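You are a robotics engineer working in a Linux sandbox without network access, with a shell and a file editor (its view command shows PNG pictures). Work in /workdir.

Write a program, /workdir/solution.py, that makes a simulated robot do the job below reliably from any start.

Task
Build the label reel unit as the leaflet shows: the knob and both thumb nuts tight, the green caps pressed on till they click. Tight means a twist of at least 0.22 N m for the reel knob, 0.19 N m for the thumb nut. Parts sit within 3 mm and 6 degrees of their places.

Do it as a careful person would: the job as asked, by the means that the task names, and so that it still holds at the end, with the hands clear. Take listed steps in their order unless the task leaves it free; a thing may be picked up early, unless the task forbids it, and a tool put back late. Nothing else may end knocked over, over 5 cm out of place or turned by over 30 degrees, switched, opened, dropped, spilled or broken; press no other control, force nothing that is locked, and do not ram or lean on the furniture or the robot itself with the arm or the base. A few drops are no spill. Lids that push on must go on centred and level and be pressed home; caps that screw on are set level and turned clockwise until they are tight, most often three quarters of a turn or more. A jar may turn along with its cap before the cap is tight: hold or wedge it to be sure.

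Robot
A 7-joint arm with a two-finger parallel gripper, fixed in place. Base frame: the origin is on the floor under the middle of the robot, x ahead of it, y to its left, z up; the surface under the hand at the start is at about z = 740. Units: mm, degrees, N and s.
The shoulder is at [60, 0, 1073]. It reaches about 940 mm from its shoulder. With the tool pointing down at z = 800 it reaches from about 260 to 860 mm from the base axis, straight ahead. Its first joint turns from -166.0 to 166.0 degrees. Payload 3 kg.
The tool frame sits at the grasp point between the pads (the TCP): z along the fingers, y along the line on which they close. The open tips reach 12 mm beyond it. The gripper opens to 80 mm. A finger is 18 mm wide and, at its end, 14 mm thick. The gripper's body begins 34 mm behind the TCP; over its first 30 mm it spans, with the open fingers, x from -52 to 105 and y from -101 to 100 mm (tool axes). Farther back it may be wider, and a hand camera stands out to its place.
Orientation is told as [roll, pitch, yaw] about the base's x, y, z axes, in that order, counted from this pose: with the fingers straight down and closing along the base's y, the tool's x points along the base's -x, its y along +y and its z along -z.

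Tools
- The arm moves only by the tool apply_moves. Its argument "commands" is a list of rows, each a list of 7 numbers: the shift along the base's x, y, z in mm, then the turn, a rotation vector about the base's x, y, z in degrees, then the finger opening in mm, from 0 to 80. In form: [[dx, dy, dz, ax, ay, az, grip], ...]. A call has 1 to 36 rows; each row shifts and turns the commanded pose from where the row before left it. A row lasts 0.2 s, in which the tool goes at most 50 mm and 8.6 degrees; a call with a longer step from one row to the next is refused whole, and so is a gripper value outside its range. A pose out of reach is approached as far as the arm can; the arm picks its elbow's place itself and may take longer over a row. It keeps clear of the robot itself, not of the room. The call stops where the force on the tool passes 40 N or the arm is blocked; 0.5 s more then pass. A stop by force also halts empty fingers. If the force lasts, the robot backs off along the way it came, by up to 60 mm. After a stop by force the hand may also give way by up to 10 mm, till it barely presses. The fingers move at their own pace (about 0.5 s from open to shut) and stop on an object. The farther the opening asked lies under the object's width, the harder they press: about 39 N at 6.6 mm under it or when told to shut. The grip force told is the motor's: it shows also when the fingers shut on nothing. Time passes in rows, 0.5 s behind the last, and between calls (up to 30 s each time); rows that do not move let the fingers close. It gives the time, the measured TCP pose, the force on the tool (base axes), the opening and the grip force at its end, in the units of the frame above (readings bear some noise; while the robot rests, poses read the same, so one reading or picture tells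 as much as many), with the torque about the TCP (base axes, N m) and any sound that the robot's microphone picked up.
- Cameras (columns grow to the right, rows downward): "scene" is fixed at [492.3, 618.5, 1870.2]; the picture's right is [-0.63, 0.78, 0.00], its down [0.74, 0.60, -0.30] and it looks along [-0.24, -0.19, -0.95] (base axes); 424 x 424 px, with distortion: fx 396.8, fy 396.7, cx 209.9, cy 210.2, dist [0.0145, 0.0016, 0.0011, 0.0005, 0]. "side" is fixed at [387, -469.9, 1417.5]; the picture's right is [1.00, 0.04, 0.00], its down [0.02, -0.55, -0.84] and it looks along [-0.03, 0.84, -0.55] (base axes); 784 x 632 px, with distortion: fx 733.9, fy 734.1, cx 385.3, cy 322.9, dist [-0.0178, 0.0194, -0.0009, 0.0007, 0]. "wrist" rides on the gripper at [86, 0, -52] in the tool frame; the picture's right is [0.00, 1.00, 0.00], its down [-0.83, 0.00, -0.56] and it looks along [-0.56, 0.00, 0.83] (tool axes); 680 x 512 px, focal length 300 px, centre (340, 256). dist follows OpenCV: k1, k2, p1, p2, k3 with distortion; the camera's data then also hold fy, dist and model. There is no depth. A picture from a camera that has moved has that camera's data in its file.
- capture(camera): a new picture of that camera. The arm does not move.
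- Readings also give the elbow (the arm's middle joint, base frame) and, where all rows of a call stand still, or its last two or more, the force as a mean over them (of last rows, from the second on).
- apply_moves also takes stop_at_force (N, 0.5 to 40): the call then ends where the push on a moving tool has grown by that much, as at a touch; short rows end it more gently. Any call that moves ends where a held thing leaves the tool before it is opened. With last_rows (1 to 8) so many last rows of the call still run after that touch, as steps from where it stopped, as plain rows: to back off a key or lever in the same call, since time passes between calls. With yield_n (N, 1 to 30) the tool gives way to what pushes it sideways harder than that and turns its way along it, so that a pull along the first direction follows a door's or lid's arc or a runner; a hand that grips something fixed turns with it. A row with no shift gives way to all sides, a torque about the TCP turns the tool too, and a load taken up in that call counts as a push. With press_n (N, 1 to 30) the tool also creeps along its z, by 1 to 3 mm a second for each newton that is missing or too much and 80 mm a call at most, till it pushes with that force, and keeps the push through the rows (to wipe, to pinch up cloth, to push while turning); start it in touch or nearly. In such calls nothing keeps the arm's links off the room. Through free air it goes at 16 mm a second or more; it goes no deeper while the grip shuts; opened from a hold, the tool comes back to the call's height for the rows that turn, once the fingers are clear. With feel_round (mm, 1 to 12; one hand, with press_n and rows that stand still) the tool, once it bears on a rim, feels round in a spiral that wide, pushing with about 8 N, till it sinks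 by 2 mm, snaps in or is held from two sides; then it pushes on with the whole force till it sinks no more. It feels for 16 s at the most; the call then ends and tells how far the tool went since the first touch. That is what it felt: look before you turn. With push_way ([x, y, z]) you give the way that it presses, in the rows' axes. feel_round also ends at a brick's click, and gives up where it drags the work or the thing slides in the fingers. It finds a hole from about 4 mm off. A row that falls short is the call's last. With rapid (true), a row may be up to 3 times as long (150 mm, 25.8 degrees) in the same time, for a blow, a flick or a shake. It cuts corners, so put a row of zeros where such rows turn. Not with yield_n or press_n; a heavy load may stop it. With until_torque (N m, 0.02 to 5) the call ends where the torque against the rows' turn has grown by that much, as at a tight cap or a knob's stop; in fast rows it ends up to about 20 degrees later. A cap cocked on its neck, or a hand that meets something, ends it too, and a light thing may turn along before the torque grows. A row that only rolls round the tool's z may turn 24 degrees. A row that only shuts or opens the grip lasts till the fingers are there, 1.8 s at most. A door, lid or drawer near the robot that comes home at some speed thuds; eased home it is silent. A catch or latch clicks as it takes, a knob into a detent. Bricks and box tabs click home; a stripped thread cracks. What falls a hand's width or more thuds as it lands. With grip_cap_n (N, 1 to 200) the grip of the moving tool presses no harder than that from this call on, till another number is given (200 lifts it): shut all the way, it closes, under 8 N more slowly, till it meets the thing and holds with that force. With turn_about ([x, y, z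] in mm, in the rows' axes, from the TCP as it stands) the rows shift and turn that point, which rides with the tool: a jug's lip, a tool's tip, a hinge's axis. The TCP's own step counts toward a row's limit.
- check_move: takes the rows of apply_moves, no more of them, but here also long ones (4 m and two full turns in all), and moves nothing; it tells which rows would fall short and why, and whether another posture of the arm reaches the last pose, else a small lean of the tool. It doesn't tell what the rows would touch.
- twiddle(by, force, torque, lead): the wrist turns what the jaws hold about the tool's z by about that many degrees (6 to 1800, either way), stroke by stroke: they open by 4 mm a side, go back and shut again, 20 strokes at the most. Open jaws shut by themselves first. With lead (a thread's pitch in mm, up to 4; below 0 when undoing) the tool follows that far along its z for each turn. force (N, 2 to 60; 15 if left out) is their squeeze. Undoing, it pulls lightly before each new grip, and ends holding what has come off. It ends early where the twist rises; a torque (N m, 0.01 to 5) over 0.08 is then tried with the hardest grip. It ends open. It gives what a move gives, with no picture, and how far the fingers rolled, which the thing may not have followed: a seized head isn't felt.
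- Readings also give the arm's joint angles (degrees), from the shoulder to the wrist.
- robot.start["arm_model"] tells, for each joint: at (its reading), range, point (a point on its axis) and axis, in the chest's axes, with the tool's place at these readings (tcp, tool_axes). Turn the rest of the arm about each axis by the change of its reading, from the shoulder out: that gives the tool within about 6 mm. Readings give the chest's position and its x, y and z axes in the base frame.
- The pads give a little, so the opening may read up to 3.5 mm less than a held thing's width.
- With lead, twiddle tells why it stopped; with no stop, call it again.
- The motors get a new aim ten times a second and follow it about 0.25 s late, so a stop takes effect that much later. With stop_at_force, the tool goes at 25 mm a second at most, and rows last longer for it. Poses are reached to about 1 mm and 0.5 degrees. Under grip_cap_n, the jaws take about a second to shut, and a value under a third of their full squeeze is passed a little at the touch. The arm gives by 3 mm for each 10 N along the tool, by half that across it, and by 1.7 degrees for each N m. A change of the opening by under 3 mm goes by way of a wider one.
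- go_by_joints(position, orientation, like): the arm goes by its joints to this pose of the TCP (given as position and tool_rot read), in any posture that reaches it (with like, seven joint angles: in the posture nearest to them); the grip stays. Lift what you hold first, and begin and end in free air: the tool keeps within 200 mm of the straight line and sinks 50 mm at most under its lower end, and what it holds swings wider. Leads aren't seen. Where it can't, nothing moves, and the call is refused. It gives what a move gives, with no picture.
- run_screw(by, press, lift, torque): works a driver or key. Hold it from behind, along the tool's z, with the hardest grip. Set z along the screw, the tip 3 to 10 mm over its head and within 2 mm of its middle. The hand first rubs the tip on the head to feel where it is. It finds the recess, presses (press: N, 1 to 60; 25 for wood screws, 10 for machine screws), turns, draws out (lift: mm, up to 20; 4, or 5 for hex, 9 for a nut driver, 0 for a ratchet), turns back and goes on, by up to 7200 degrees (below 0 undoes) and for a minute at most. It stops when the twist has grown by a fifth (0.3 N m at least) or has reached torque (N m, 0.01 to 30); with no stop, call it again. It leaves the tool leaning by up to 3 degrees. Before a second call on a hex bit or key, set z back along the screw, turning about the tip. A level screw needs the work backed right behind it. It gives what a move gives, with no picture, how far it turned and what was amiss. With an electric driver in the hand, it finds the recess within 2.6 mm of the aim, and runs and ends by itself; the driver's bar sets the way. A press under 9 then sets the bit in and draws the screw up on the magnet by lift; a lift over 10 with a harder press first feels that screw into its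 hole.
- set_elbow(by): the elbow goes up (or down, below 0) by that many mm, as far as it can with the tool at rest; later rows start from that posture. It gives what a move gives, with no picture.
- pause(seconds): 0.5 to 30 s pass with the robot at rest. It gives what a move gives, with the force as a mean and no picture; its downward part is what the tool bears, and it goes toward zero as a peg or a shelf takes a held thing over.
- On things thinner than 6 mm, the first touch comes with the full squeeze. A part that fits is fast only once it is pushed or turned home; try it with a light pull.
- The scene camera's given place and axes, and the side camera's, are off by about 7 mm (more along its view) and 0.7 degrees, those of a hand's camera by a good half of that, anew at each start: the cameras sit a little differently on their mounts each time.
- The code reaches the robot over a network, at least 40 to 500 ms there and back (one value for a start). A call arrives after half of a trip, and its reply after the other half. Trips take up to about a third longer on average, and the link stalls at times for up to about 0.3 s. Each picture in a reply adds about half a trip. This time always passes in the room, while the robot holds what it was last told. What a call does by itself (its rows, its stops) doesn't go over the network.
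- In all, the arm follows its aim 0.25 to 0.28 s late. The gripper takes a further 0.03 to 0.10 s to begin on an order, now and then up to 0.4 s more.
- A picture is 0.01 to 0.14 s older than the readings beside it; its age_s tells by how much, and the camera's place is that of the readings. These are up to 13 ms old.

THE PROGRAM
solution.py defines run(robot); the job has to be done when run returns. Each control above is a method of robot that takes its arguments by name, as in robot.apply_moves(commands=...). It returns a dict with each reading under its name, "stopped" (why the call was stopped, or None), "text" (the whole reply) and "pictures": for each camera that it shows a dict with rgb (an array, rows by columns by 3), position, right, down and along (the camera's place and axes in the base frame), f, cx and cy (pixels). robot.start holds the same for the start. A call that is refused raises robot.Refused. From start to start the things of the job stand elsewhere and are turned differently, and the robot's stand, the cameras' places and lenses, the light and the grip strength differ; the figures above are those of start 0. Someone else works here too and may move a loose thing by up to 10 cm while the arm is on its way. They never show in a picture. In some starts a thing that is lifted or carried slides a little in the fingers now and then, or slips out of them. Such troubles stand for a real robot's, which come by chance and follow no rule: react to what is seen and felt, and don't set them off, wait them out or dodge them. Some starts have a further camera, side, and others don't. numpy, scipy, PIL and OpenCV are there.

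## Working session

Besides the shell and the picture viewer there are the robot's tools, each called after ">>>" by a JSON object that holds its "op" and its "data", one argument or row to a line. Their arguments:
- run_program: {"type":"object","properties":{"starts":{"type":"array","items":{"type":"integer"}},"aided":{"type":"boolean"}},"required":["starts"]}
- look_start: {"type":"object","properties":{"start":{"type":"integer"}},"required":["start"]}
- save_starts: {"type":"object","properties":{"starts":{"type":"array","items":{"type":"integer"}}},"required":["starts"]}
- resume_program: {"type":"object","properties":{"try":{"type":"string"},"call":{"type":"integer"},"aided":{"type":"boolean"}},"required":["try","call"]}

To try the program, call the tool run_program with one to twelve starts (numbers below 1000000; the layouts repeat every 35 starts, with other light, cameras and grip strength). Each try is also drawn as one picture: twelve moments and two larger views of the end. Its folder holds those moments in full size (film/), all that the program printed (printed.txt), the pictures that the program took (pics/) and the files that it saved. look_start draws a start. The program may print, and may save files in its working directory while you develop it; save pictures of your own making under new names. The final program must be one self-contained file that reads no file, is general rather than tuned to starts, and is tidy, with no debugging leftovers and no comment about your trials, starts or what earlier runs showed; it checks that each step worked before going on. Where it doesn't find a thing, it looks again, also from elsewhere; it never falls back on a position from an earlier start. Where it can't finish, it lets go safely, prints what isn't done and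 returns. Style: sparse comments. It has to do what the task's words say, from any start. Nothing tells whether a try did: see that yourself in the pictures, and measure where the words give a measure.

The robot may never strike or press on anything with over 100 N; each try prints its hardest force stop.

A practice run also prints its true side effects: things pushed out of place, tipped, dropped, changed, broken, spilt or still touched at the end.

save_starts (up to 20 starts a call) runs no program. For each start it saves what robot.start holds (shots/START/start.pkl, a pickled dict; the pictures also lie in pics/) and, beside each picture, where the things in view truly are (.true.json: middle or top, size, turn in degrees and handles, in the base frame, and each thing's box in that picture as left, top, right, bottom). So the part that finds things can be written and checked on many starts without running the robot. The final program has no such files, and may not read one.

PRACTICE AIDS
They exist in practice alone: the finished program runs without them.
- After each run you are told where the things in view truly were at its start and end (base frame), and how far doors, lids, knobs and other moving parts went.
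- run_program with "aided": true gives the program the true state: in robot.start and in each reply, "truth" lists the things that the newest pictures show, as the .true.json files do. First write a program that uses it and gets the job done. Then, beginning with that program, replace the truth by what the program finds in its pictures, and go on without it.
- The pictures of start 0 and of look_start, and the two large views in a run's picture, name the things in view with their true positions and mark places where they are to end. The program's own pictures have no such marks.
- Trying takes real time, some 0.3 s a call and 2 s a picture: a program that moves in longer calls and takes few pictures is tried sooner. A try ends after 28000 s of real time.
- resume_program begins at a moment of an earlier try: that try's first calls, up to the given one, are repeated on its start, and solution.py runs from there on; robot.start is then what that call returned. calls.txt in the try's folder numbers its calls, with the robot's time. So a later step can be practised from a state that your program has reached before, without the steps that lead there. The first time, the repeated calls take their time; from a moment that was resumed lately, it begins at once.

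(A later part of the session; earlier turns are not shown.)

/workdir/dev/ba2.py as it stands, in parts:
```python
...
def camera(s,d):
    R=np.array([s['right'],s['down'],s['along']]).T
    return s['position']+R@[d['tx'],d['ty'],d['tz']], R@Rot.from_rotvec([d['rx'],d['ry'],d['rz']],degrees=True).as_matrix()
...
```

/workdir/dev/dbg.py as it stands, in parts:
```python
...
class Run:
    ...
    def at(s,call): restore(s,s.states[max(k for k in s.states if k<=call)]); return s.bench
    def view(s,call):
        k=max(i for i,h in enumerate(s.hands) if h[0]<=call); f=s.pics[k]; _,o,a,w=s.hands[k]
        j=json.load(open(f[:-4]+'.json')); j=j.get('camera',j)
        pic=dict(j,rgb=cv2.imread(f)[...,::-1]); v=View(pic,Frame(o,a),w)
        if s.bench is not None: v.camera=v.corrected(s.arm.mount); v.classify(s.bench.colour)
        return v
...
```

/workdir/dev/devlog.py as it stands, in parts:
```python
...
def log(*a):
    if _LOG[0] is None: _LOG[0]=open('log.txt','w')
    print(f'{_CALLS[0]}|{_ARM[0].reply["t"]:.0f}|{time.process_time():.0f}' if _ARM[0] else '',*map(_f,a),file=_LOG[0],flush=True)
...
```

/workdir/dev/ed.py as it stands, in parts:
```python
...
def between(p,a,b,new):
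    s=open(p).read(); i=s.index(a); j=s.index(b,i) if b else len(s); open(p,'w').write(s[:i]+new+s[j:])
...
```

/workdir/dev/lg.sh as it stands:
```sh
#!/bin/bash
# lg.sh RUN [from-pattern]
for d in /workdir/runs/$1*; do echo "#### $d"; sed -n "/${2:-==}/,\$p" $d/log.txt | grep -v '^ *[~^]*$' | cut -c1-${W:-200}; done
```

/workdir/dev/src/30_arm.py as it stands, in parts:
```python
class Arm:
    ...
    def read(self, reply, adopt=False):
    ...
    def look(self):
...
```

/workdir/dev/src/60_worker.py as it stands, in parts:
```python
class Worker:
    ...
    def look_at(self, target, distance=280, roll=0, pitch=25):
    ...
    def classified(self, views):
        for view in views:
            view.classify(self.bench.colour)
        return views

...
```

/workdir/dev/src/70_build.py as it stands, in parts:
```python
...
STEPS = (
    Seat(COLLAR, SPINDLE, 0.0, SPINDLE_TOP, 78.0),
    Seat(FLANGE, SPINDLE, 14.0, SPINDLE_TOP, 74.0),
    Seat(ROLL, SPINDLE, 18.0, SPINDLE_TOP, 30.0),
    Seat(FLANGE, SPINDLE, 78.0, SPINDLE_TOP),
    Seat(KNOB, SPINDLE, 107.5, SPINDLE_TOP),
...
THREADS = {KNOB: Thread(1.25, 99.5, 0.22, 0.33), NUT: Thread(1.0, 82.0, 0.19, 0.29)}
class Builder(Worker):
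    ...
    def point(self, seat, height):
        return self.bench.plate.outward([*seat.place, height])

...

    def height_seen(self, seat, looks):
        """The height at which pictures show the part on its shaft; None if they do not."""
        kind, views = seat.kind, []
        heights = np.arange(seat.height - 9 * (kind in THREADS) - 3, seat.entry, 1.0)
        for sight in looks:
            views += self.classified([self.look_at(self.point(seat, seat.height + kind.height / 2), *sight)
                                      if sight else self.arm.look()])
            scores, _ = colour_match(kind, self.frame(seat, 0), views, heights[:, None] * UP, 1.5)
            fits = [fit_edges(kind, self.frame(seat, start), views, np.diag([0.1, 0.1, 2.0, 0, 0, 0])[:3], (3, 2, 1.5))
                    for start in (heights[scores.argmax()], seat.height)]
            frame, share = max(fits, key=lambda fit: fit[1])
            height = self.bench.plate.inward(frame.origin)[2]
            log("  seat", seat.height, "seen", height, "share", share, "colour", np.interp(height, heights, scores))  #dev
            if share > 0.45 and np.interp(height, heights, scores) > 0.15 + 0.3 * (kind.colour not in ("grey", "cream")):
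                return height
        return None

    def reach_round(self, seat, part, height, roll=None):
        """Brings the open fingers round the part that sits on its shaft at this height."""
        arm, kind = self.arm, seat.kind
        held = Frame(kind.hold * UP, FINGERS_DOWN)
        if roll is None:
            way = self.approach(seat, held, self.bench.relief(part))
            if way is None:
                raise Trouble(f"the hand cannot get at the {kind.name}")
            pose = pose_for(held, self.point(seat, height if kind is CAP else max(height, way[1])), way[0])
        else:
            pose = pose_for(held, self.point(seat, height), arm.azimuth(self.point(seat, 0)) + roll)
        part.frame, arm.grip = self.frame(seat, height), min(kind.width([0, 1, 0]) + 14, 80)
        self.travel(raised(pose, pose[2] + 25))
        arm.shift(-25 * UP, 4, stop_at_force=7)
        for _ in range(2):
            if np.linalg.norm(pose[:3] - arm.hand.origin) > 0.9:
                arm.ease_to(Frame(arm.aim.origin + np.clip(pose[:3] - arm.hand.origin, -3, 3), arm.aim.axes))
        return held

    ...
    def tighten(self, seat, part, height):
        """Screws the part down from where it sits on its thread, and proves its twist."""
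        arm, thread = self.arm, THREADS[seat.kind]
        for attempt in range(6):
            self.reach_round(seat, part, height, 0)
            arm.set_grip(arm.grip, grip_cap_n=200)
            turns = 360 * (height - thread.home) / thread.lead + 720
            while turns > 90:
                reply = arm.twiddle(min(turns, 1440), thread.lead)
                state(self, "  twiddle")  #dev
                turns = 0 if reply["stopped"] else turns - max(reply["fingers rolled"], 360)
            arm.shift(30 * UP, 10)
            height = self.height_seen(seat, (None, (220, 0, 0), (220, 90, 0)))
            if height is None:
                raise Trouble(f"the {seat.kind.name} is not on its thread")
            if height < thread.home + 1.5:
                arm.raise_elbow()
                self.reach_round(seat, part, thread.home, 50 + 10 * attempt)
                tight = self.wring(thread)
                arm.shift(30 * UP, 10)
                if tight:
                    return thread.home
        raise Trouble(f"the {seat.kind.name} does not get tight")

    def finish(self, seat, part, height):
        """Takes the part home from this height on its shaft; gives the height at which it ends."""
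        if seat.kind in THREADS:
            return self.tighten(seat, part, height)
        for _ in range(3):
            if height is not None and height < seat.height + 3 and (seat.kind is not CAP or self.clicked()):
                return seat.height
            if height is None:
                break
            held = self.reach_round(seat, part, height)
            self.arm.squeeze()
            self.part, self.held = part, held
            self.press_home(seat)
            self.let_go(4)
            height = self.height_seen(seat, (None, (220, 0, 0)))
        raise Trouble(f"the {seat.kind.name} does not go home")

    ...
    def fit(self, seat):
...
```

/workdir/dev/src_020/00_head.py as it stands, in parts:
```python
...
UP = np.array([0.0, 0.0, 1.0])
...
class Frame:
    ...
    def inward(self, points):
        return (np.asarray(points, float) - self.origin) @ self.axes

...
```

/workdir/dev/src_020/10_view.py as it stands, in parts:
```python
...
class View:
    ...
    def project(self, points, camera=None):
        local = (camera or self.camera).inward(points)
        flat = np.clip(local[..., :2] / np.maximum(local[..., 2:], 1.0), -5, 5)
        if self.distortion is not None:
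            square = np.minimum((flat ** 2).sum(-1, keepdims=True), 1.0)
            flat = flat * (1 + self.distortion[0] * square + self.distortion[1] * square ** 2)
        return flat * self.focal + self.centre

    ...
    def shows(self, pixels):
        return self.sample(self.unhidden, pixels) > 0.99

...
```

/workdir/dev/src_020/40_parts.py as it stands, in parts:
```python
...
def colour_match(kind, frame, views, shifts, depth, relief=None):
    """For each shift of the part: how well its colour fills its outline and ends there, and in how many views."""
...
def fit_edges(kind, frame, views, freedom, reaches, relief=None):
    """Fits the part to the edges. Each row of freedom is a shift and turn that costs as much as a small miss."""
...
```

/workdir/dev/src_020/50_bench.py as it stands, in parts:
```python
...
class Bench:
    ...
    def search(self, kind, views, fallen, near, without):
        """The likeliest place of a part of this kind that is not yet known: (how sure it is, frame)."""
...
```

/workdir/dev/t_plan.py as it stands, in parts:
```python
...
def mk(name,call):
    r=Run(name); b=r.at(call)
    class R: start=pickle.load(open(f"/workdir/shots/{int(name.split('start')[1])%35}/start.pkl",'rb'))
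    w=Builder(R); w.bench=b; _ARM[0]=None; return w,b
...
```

View /workdir/dev/t.png

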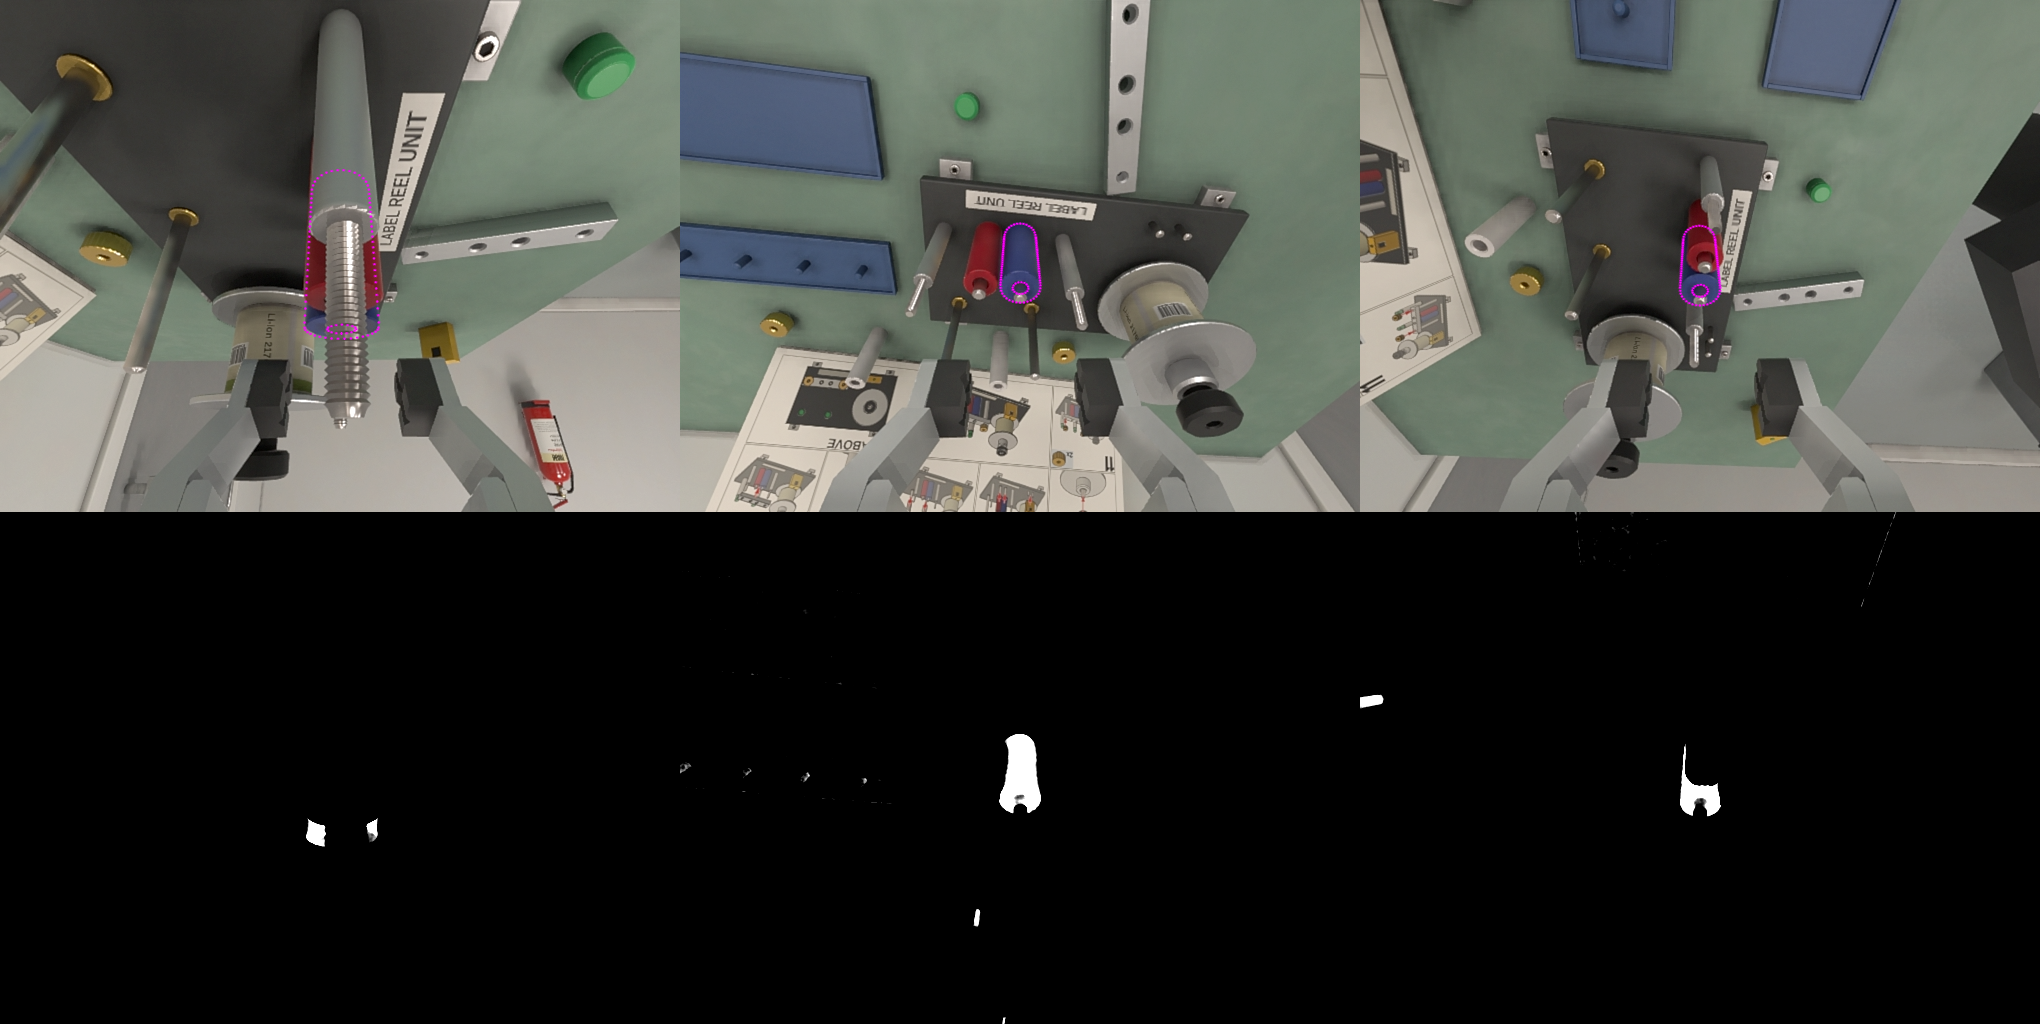

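```bash
cd /workdir/runs && python3 - <<'E'
import glob,re,collections
d=collections.defaultdict(list)
for f in sorted(glob.glob('02[023]_start*/log.txt')):
    kind=None; seq=[]
    L=open(f).read().split('\n')
    for i,l in enumerate(L):
        m=re.search(r'== (.*)',l)
        if m: kind=m.group(1)
        m=re.search(r'seat (\S+) seen (\S+) share (\S+) colour (\S+)',l)
        if m:
            seq.append(tuple(map(float,m.groups())))
            if ' seat ' not in L[i+1]:
                d[kind].append((f[:11],seq)); seq=[]
import numpy as np
for k,v in d.items():
    first=np.array([s[0] for _,s in v if len(s)==1])
    print(k,len(v),'single',len(first), 'h',first[:,1].min() if len(first) else '',first[:,1].max() if len(first) else '','share',np.percentile(first[:,2],[0,50]).round(2) if len(first) else '','col',np.percentile(first[:,3],[0,50]).round(2) if len(first) else '')
    for f,s in v:
        if len(s)>1: print('    ',f,[x[1:] for x in s])
E
```

```text
spacer collar 24 single 24 h -1.35 0.86 share [0.73 0.78] col [0.66 0.89]
reel flange 48 single 48 h 13.49 78.2 share [0.64 0.76] col [0.57 0.76]
label roll 24 single 23 h 16.82 17.79 share [0.61 0.78] col [0.19 0.3 ]
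     023_start3/ [(18.09, 0.83, 0.1), (18.06, 0.78, 0.17)]
reel knob 48 single 48 h 98.71 107.37 share [0.66 0.74] col [0.92 0.99]
pressure roller 24 single 24 h 1.24 2.99 share [0.52 0.72] col [0.47 0.5 ]
drive roller 24 single 5 h 1.72 3.69 share [0.62 0.75] col [0.51 0.59]
     020_start16 [(2.14, 0.44, 0.34), (1.79, 0.68, 0.6)]
     020_start2/ [(2.3, 0.45, 0.34), (2.16, 0.65, 0.56)]
     020_start26 [(2.42, 0.47, 0.34), (1.95, 0.71, 0.59)]
     020_start27 [(2.28, 0.47, 0.35), (1.58, 0.68, 0.55)]
     020_start33 [(2.28, 0.54, 0.34), (1.63, 0.7, 0.58)]
     020_start4/ [(2.51, 0.66, 0.16), (1.99, 0.75, 0.46)]
     022_start11 [(1.69, 0.52, 0.33), (1.69, 0.7, 0.59)]
     022_start13 [(2.06, 0.41, 0.34), (1.61, 0.68, 0.59)]
     022_start17 [(2.87, 0.48, 0.34), (2.22, 0.67, 0.59)]
     022_start28 [(2.08, 0.45, 0.33), (1.76, 0.68, 0.57)]
     022_start30 [(2.32, 0.47, 0.34), (1.82, 0.71, 0.58)]
     022_start32 [(1.59, 0.45, 0.34), (1.54, 0.69, 0.6)]
     022_start9/ [(1.62, 0.65, 0.23), (1.87, 0.74, 0.58)]
     023_start20 [(3.04, 0.4, 0.07), (2.0, 0.52, 0.44), (2.28, 0.59, 0.44)]
     023_start24 [(2.13, 0.43, 0.35), (1.71, 0.65, 0.62)]
     023_start25 [(2.17, 0.45, 0.36), (1.41, 0.65, 0.58)]
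     023_start3/ [(2.91, 0.45, 0.31), (2.11, 0.68, 0.58)]
     023_start30 [(2.81, 0.47, 0.36), (2.15, 0.7, 0.56)]
     023_start31 [(2.4, 0.44, 0.35), (1.82, 0.69, 0.6)]
label sensor 23 single 23 h -0.96 -0.33 share [0.61 1.  ] col [0.58 0.99]
guide roller 45 single 45 h 0.9 2.3 share [0.77 0.87] col [0.42 0.81]
shaft cap 43 single 43 h 65.92 69.05 share [0.66 0.84] col [0.82 1.  ]
bearing bar 20 single 20 h 66.75 68.04 share [0.55 0.8 ] col [0.61 0.78]
thumb nut 83 single 82 h 81.42 88.46 share [0.83 0.93] col [0.94 1.  ]
     020_start4/ [(75.54, 0.29, 0.0), (75.44, 0.28, 0.0), (73.95, 0.33, 0.0)]
```

```bash
cd /workdir && cat dev/sum.sh; grep -h "SLIPPED" runs/01[2-9]*/log.txt runs/02*/log.txt | cut -c1-120 | wc -l; for f in runs/01[56]*/log.txt runs/02[023]*/log.txt; do awk -v f=$f '/==/{k=$0} /SLIPPED/{print f, k, $0}' $f; done | sed 's/runs.//; s/.log.txt//; s/[0-9]*|[0-9]*|[0-9]* //g' | cut -c1-150
```

```text
#!/bin/bash
for d in /workdir/runs/$1*; do echo "### $(basename $d) $(cat $d/printed.txt | cut -c1-200)"; grep -E "aside|TROUBLE|SLIPPED|MISSED|SLID|NOT THERE|gone\?|push|neighbour|examined|wring|ALL DONE|set down|quick|Error|limit|crack|thud|pop" $d/log.txt | sed -E 's/(wring [0-9.]+) .*\| ([0-9.]+).*/\1 grip \2/' | cut -c1-${W:-125}; done
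27
015_start0 177|608 == drive roller 189|637   SLIPPED stopped in row 15: the held thing left the tool; the commanded pose is now the measured one [138.
015_start4 114|248 == reel flange 126|267   SLIPPED stopped in row 1: the held thing left the tool; the commanded pose is now the measured one [-192.9
015_start5 59|140 == reel flange 71|163   SLIPPED stopped in row 9: the held thing left the tool; the commanded pose is now the measured one [-301.4 -
016_start0 255|791 == guide roller 267|823   SLIPPED [447.8 -137.6 157.9] from [449.6 -138.4 12.0]
016_start0 434|1250 == thumb nut 446|1280   SLIPPED [446.6 139.8 21.0] from [447.1 138.4 -11.5]
020_start4 == reel flange   SLIPPED [-193.2 73.6 23.6] from [-193.1 73.4 -9.0]
020_start4 == reel knob   SLIPPED [-319.1 -9.1 167.8] from [-331.6 -12.5 -9.5]
020_start4 == thumb nut   SLIPPED [111.7 -34.4 135.2] from [97.4 -211.5 -11.5]
022_start30 == reel flange   SLIPPED [-318.5 -79.2 155.2] from [-318.7 -79.0 -9.0]
022_start5 == thumb nut   SLIPPED [252.0 122.8 21.1] from [251.4 123.1 -11.5]
023_start19 == reel flange   SLIPPED [-346.6 -195.6 168.8] from [-350.2 -196.1 -9.0]
023_start19 == reel flange   SLIPPED [-202.2 -50.3 167.8] from [-349.2 -195.0 -9.3]
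023_start20 == spacer collar   SLIPPED [-119.7 62.5 164.7] from [-302.4 195.7 -13.0]
023_start25 == thumb nut   SLIPPED [-34.7 -95.2 138.3] from [-93.6 -134.2 -11.5]
023_start30 == spacer collar   SLIPPED [121.5 131.9 17.1] from [120.1 132.6 -13.0]
023_start30 == reel flange   SLIPPED [-304.4 78.6 170.1] from [-320.1 81.6 -9.0]
023_start30 == reel knob   SLIPPED [-204.4 20.2 132.1] from [-164.2 14.7 -9.5]
023_start30 == label sensor   SLIPPED [-316.3 -173.9 152.5] from [-324.0 -180.3 3.0]
023_start30 == guide roller   SLIPPED [125.6 -17.2 178.3] from [165.3 -178.9 12.0]
023_start32 == reel flange   SLIPPED [-213.9 -169.0 25.3] from [-213.8 -171.0 -9.0]
023_start32 == bearing bar   SLIPPED [-204.3 -80.0 22.1] from [-205.3 -79.1 -13.0]
023_start32 == thumb nut   SLIPPED [268.7 156.0 143.7] from [269.6 158.2 -11.5]
```

```bash
cd /workdir/dev && cat > t_seat.py <<'E'
exec(open('/workdir/dev/t_plan.py').read().split("if __name__")[0])
import sys,re
def log(*a): pass
res=collections.defaultdict(list)
for name in sys.argv[1:]:
    r=Run(name); w,_=mk(name,10**6); b=r.at(0+min(r.states)); w.bench=b
    L=open(r.dir+'/log.txt').read().split('\n')
    done=sorted(r.states)[1:]
    calls=[int(l.split('|')[0]) for l in L if re.search(r' seat \d',l)]
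    for c in calls:
        v=r.view(c); step=sum(d<c for d in done)
        for k,seat in enumerate(STEPS):
            if k not in (step,step+1) or seat.kind in THREADS and k==step: continue
            kind=seat.kind; mid=w.point(seat,seat.height+kind.height/2)
            if not v.shows(v.project(mid[None]))[0] or np.linalg.norm(mid-v.camera.origin)>300: continue
            heights = np.arange(seat.height - 9 * (kind in THREADS) - 3, seat.entry, 1.0)
            scores, _ = colour_match(kind, w.frame(seat, 0), [v], heights[:, None] * UP, 1.5)
            fits = [fit_edges(kind, w.frame(seat, start), [v], np.diag([0.1, 0.1, 2.0, 0, 0, 0])[:3], (3, 2, 1.5)) for start in (heights[scores.argmax()], seat.height)]
            frame, share = max(fits, key=lambda fit: fit[1]); h=b.plate.inward(frame.origin)[2]
            res[k,k==step].append((share,np.interp(h,heights,scores)))
for (k,pos),v in sorted(res.items()):
    v=np.array(v); print(k,STEPS[k].kind.name,'POS' if pos else 'neg',len(v),'share',np.percentile(v[:,0],[0,50,100]),'col',np.percentile(v[:,1],[0,50,100]),'sum',np.percentile(v.sum(1),[0,50,100]))
E
time python3 t_seat.py 023_start3 023_start14 023_start20 023_start24 023_start25 023_start31 023_start34 022_start9 022_start11 022_start13 022_start17 022_start28 020_start2 020_start16 2>&1 | tail -40
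```

```text
0 spacer collar POS 14 share [0.73 0.78 0.85] col [0.66 0.89 0.97] sum [1.41 1.67 1.82]
1 reel flange neg 14 share [0.11 0.13 0.2 ] col [-0.05  0.02  0.22] sum [0.07 0.16 0.35]
1 reel flange POS 14 share [0.76 0.79 0.81] col [0.86 0.92 0.95] sum [1.63 1.71 1.76]
2 label roll neg 14 share [0.05 0.13 0.21] col [0.03 0.08 0.14] sum [0.12 0.23 0.3 ]
2 label roll POS 14 share [0.61 0.79 0.85] col [0.19 0.29 0.32] sum [0.84 1.05 1.13]
3 reel flange neg 14 share [0.13 0.18 0.2 ] col [-0.01  0.13  0.3 ] sum [0.15 0.31 0.5 ]
3 reel flange POS 14 share [0.64 0.7  0.77] col [0.57 0.6  0.65] sum [1.21 1.3  1.42]
4 reel knob neg 14 share [0.12 0.24 0.33] col [-0.02  0.05  0.13] sum [0.17 0.28 0.45]
5 pressure roller neg 14 share [0.3  0.42 0.49] col [0. 0. 0.] sum [0.3  0.42 0.49]
5 pressure roller POS 14 share [0.62 0.71 0.77] col [0.47 0.51 0.54] sum [1.1  1.22 1.31]
6 drive roller neg 14 share [0.33 0.39 0.58] col [0. 0. 0.] sum [0.33 0.39 0.58]
6 drive roller POS 27 share [0.4  0.7  0.96] col [0.07 0.54 0.93] sum [0.47 1.29 1.85]
7 label sensor neg 24 share [0.07 0.13 0.28] col [-0.07  0.    0.02] sum [0.02 0.13 0.28]
7 label sensor POS 13 share [0.99 1.   1.  ] col [0.96 0.99 1.  ] sum [1.96 1.99 2.  ]
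8 guide roller neg 9 share [0.26 0.43 0.47] col [-0.03  0.    0.16] sum [0.23 0.46 0.49]
8 guide roller POS 13 share [0.82 0.89 0.93] col [0.63 0.8  0.92] sum [1.52 1.64 1.85]
9 guide roller neg 12 share [0.12 0.18 0.23] col [-0.1  -0.02 -0.  ] sum [0.04 0.14 0.22]
9 guide roller POS 13 share [0.84 0.9  0.94] col [0.54 0.89 0.96] sum [1.4  1.79 1.88]
10 shaft cap neg 13 share [0.27 0.39 0.74] col [0. 0. 0.] sum [0.27 0.39 0.74]
10 shaft cap POS 13 share [0.7  0.84 0.89] col [0.82 1.   1.  ] sum [1.61 1.82 1.89]
11 shaft cap neg 13 share [0.32 0.39 0.66] col [0. 0. 0.] sum [0.32 0.39 0.66]
11 shaft cap POS 13 share [0.66 0.8  0.86] col [0.82 0.99 1.  ] sum [1.64 1.73 1.86]
12 bearing bar neg 13 share [0.09 0.14 0.23] col [-0.1   0.    0.02] sum [0.06 0.12 0.23]
12 bearing bar POS 13 share [0.55 0.8  0.86] col [0.61 0.78 0.89] sum [1.33 1.55 1.7 ]
13 thumb nut neg 13 share [0.16 0.22 0.33] col [-0.06  0.    0.01] sum [0.16 0.22 0.33]
14 thumb nut neg 26 share [0.07 0.11 0.26] col [0.   0.   0.03] sum [0.07 0.12 0.26]
real	0m54.717s
user	0m53.177s
sys	0m0.564s
```

```bash
cd /workdir/dev && cp -r src src_023 && python3 - <<'E'
exec(open('ed.py').read())
between(U,'    def height_seen(self','    def reach_round','''    def height_seen(self, seat):
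        """The height at which a picture shows the part on its shaft; None if it is not to be seen from any side."""
        kind, heights = seat.kind, np.arange(seat.height - 9 * (seat.kind in THREADS) - 3, seat.entry, 1.0)
        for roll in (None, 0, 90, -80, 170):
            views = self.classified([self.arm.look() if roll is None
                                     else self.look_at(self.point(seat, seat.height + kind.height / 2), 220, roll, 0)])
            scores, _ = colour_match(kind, self.frame(seat, 0), views, heights[:, None] * UP, 1.5)
            fits = [fit_edges(kind, self.frame(seat, start), views, np.diag([0.1, 0.1, 2.0, 0, 0, 0])[:3], (3, 2, 1.5))
                    for start in (heights[scores.argmax()], seat.height)]
            frame, share = max(fits, key=lambda fit: fit[1])
            height = self.bench.plate.inward(frame.origin)[2]
            colour = np.interp(height, heights, scores)
            log("  seat", seat.height, "seen", height, "share", share, "colour", colour)  #dev
            if colour > 0.08 and share + colour > 0.85:
                return height
        return None

''')
s=open(U).read()
import re
s=s.replace('self.height_seen(seat, (None, (220, 0, 0), (220, 90, 0)))','self.height_seen(seat)').replace('self.height_seen(seat, (None, (220, 0, 0)))','self.height_seen(seat)')
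open(U,'w').write(s)
E
grep -n "height_seen" src/70_build.py; cat ed.py; python3 build.py; W=170 ./lg.sh 023_start30 "== reel knob" | head -60
```

```text
102:    def height_seen(self, seat):
184:            height = self.height_seen(seat)
210:            height = self.height_seen(seat)
271:                    height = self.height_seen(seat)
def sub(p,old,new,cnt=1):
    s=open(p).read(); assert old in s,(p,old); open(p,'w').write(s.replace(old,new,cnt))
def between(p,a,b,new):
    s=open(p).read(); i=s.index(a); j=s.index(b,i) if b else len(s); open(p,'w').write(s[:i]+new+s[j:])
H,V,L,A,P,B,G,W,U=['/workdir/dev/src/'+n+'.py' for n in '00_head 10_view 20_plate 30_arm 40_parts 50_bench 55_grasp 60_worker 70_build'.split()]
#### /workdir/runs/023_start30
185|362|61 == reel knob
188|366|68   plan 24.53 [-163.9 14.5 -2.0] pitch 45.00 roll 62.86 51.83
191|378|68   near 0.76 1.00 [-0.0 0.3 0.0] -0.00
195|384|68   grip 34.80 of 35.82 21.20 at [-1.1 0.4 -0.8] j [62, 53, 7, 87, -41, 77, -29]
196|385|69   set down [-205.8 20.2 -2.6] pitch 44.00 roll 62.77 lean 1.00
197|388|69     [ in row 9: the held thing left the tool; the commanded pose is now the measured one thud  ]
197|388|69   SLIPPED [-204.4 20.2 132.1] from [-164.2 14.7 -9.5]
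205|402|69   find reel knob 0.87 0.87 [510.5 579.0 750.7] 
214|423|72   identify [(0.83, 180), (0.82, 180), (0.81, 180), (0.63, 8), (0.63, 7), (0.63, 6)]
214|423|72   examined 0.83 [511.7 583.0 751.6] axis [-0.0 0.0 -10.0] TRUE err [-0.3 -0.0 1.6] tilt 180 vs 180
217|429|73   plan 106.72 [-130.6 160.1 -3.4] pitch -15.00 roll -15.76 51.87
220|434|73   near 0.74 1.00 [-0.5 -0.6 0.0] 21.84
224|440|73   grip 35.00 of 35.87 22.20 at [-1.2 1.0 -0.7] j [55, 54, -3, 89, -5, 23, 21]
225|442|91   set down [-284.1 69.6 3.3] pitch 54.00 roll 73.91 lean 111.20
228|467|92   hold 0.70 [-1.6 0.0 1.2] 1.04 0.70 
230|471|92   landed [0.2 -0.3 -0.3] False [78, 70, 0, 57, -46, 88, -44]
241|496|95   identify [(0.0, 68), (0.0, 36), (0.0, 32), (-0.02, 68), (-0.07, 57), (-0.09, 20)]
241|496|95   find reel knob 0.61 0.61 [362.1 595.9 750.7] 
241|496|97   identify [(0.92, 180), (0.91, 180), (0.9, 180), (0.85, 180), (0.67, 5), (0.62, 5)]
241|496|97   examined 0.92 [363.0 596.3 750.7] axis [0.0 0.0 -10.0] TRUE err [-0.0 0.3 0.7] tilt 180 vs 180
241|496|99   plan 101.56 [-245.2 64.4 -4.3] pitch -15.00 roll 5.73 51.87
244|507|99   near 0.81 1.00 [0.3 0.3 0.0] 20.99
248|513|99   grip 35.20 of 35.87 21.70 at [-0.2 0.2 0.1] j [55, 46, 7, 107, -11, 13, 1]
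249|514|131   set down [-284.5 67.7 3.3] pitch 54.00 roll 95.32 lean 111.30
252|551|132   hold 0.72 [-0.8 -0.0 0.1] 0.56 0.75 
254|556|132   landed [-0.9 1.0 -2.1] False [76, 58, 2, 81, -62, 69, -44]
265|582|136   identify [(0.93, 180), (0.92, 180), (0.78, 0), (0.77, 0), (0.71, 5)]
265|582|136   examined 0.93 [356.0 616.2 750.9] axis [0.0 0.0 -10.0] TRUE err [-0.0 0.2 0.9] tilt 180 vs 180
265|582|139   plan 96.14 [-264.2 73.5 -4.1] pitch -20.00 roll -3.26 51.79
268|593|140   near 0.83 1.00 [0.2 0.5 0.0] 21.18
272|599|140   grip 35.10 of 35.79 22.10 at [-0.5 0.5 -0.5] j [61, 47, 2, 106, -14, 7, 14]
273|600|169   set down [-284.3 68.7 1.7] pitch 52.00 roll 86.36 lean 108.30
276|636|170   hold 0.57 [-0.7 0.0 0.6] 2.37 0.63 
278|641|170   landed [-0.2 0.8 -1.5] False [75, 62, 4, 73, -57, 76, -44]
289|667|175   identify [(0.95, 90), (0.62, 22), (0.62, 18), (0.6, 90), (0.6, 16), (0.59, 90)]
289|667|175   examined 0.95 [332.9 623.7 757.4] axis [8.3 -5.6 -0.0] TRUE err [-0.1 -0.3 0.4] tilt 90 vs 90
289|667|178   plan 30.53 [-282.2 63.3 3.2] pitch -30.00 roll 79.89 51.77
292|680|178   near 0.77 1.00 [-0.3 1.3 0.0] 17.16
296|686|178   grip 34.20 of 35.76 21.60 at [2.1 -1.4 0.5] j [25, 60, 40, 96, -8, 34, -88]
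297|688|179   set down [-285.3 69.3 -0.6] pitch 50.00 roll 76.91 lean 10.10
300|694|180   hold 0.67 [0.9 -0.0 -3.8] 8.84 0.73 
302|699|180   landed [1.6 -0.8 -1.3] False [73, 66, 7, 65, -51, 82, -43]
313|724|183   identify [(1.0, 0), (0.99, 0), (0.76, 180), (0.69, 152), (0.68, 160), (0.68, 151)]
313|724|183   examined 1.00 [341.2 624.5 750.2] axis [-0.0 0.0 10.0] TRUE err [0.2 -0.5 0.2] tilt 0 vs 0
313|724|184   plan 0.03 [-280.6 68.9 -2.5] pitch 0.00 roll 1.75 51.86
316|731|184   near 0.85 1.00 [-0.0 -0.2 0.0] -0.48
320|738|184   grip 35.60 of 35.86 22.20 at [-2.7 -1.7 1.0] j [54, 50, 14, 92, -17, 40, 8]
321|739|185   set down [-279.0 67.6 -1.0] pitch 0.00 roll 1.76 lean 0.20
324|744|186   hold 0.72 [-2.8 0.0 1.4] 1.86 0.75 
326|748|186   landed [-2.1 0.1 -0.2] False [53, 50, 14, 92, -17, 40, 8]
331|755|187   plan 0.03 [-280.0 70.0 -2.0] pitch 0.00 roll 1.82 51.91
334|759|187   near 0.86 1.00 [-2.1 -0.3 0.0] 0.00
338|766|187   grip 35.60 of 35.91 21.60 at [2.4 -1.7 -1.6] j [53, 51, 14, 92, -17, 40, 8]
342|772|189   hold 0.76 [-2.6 -0.0 1.3] 1.74 0.74 
343|776|189   centred [-0.3 0.9 -1.3]
344|779|189   centred [0.9 -1.5 0.7]
345|782|189   centred [0.5 0.3 0.3]
346|784|189   down [-75.2 14.4 107.6] want 107.50 False
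350|788|189   seat 107.50 seen 106.50 share 0.81 colour 0.97
```

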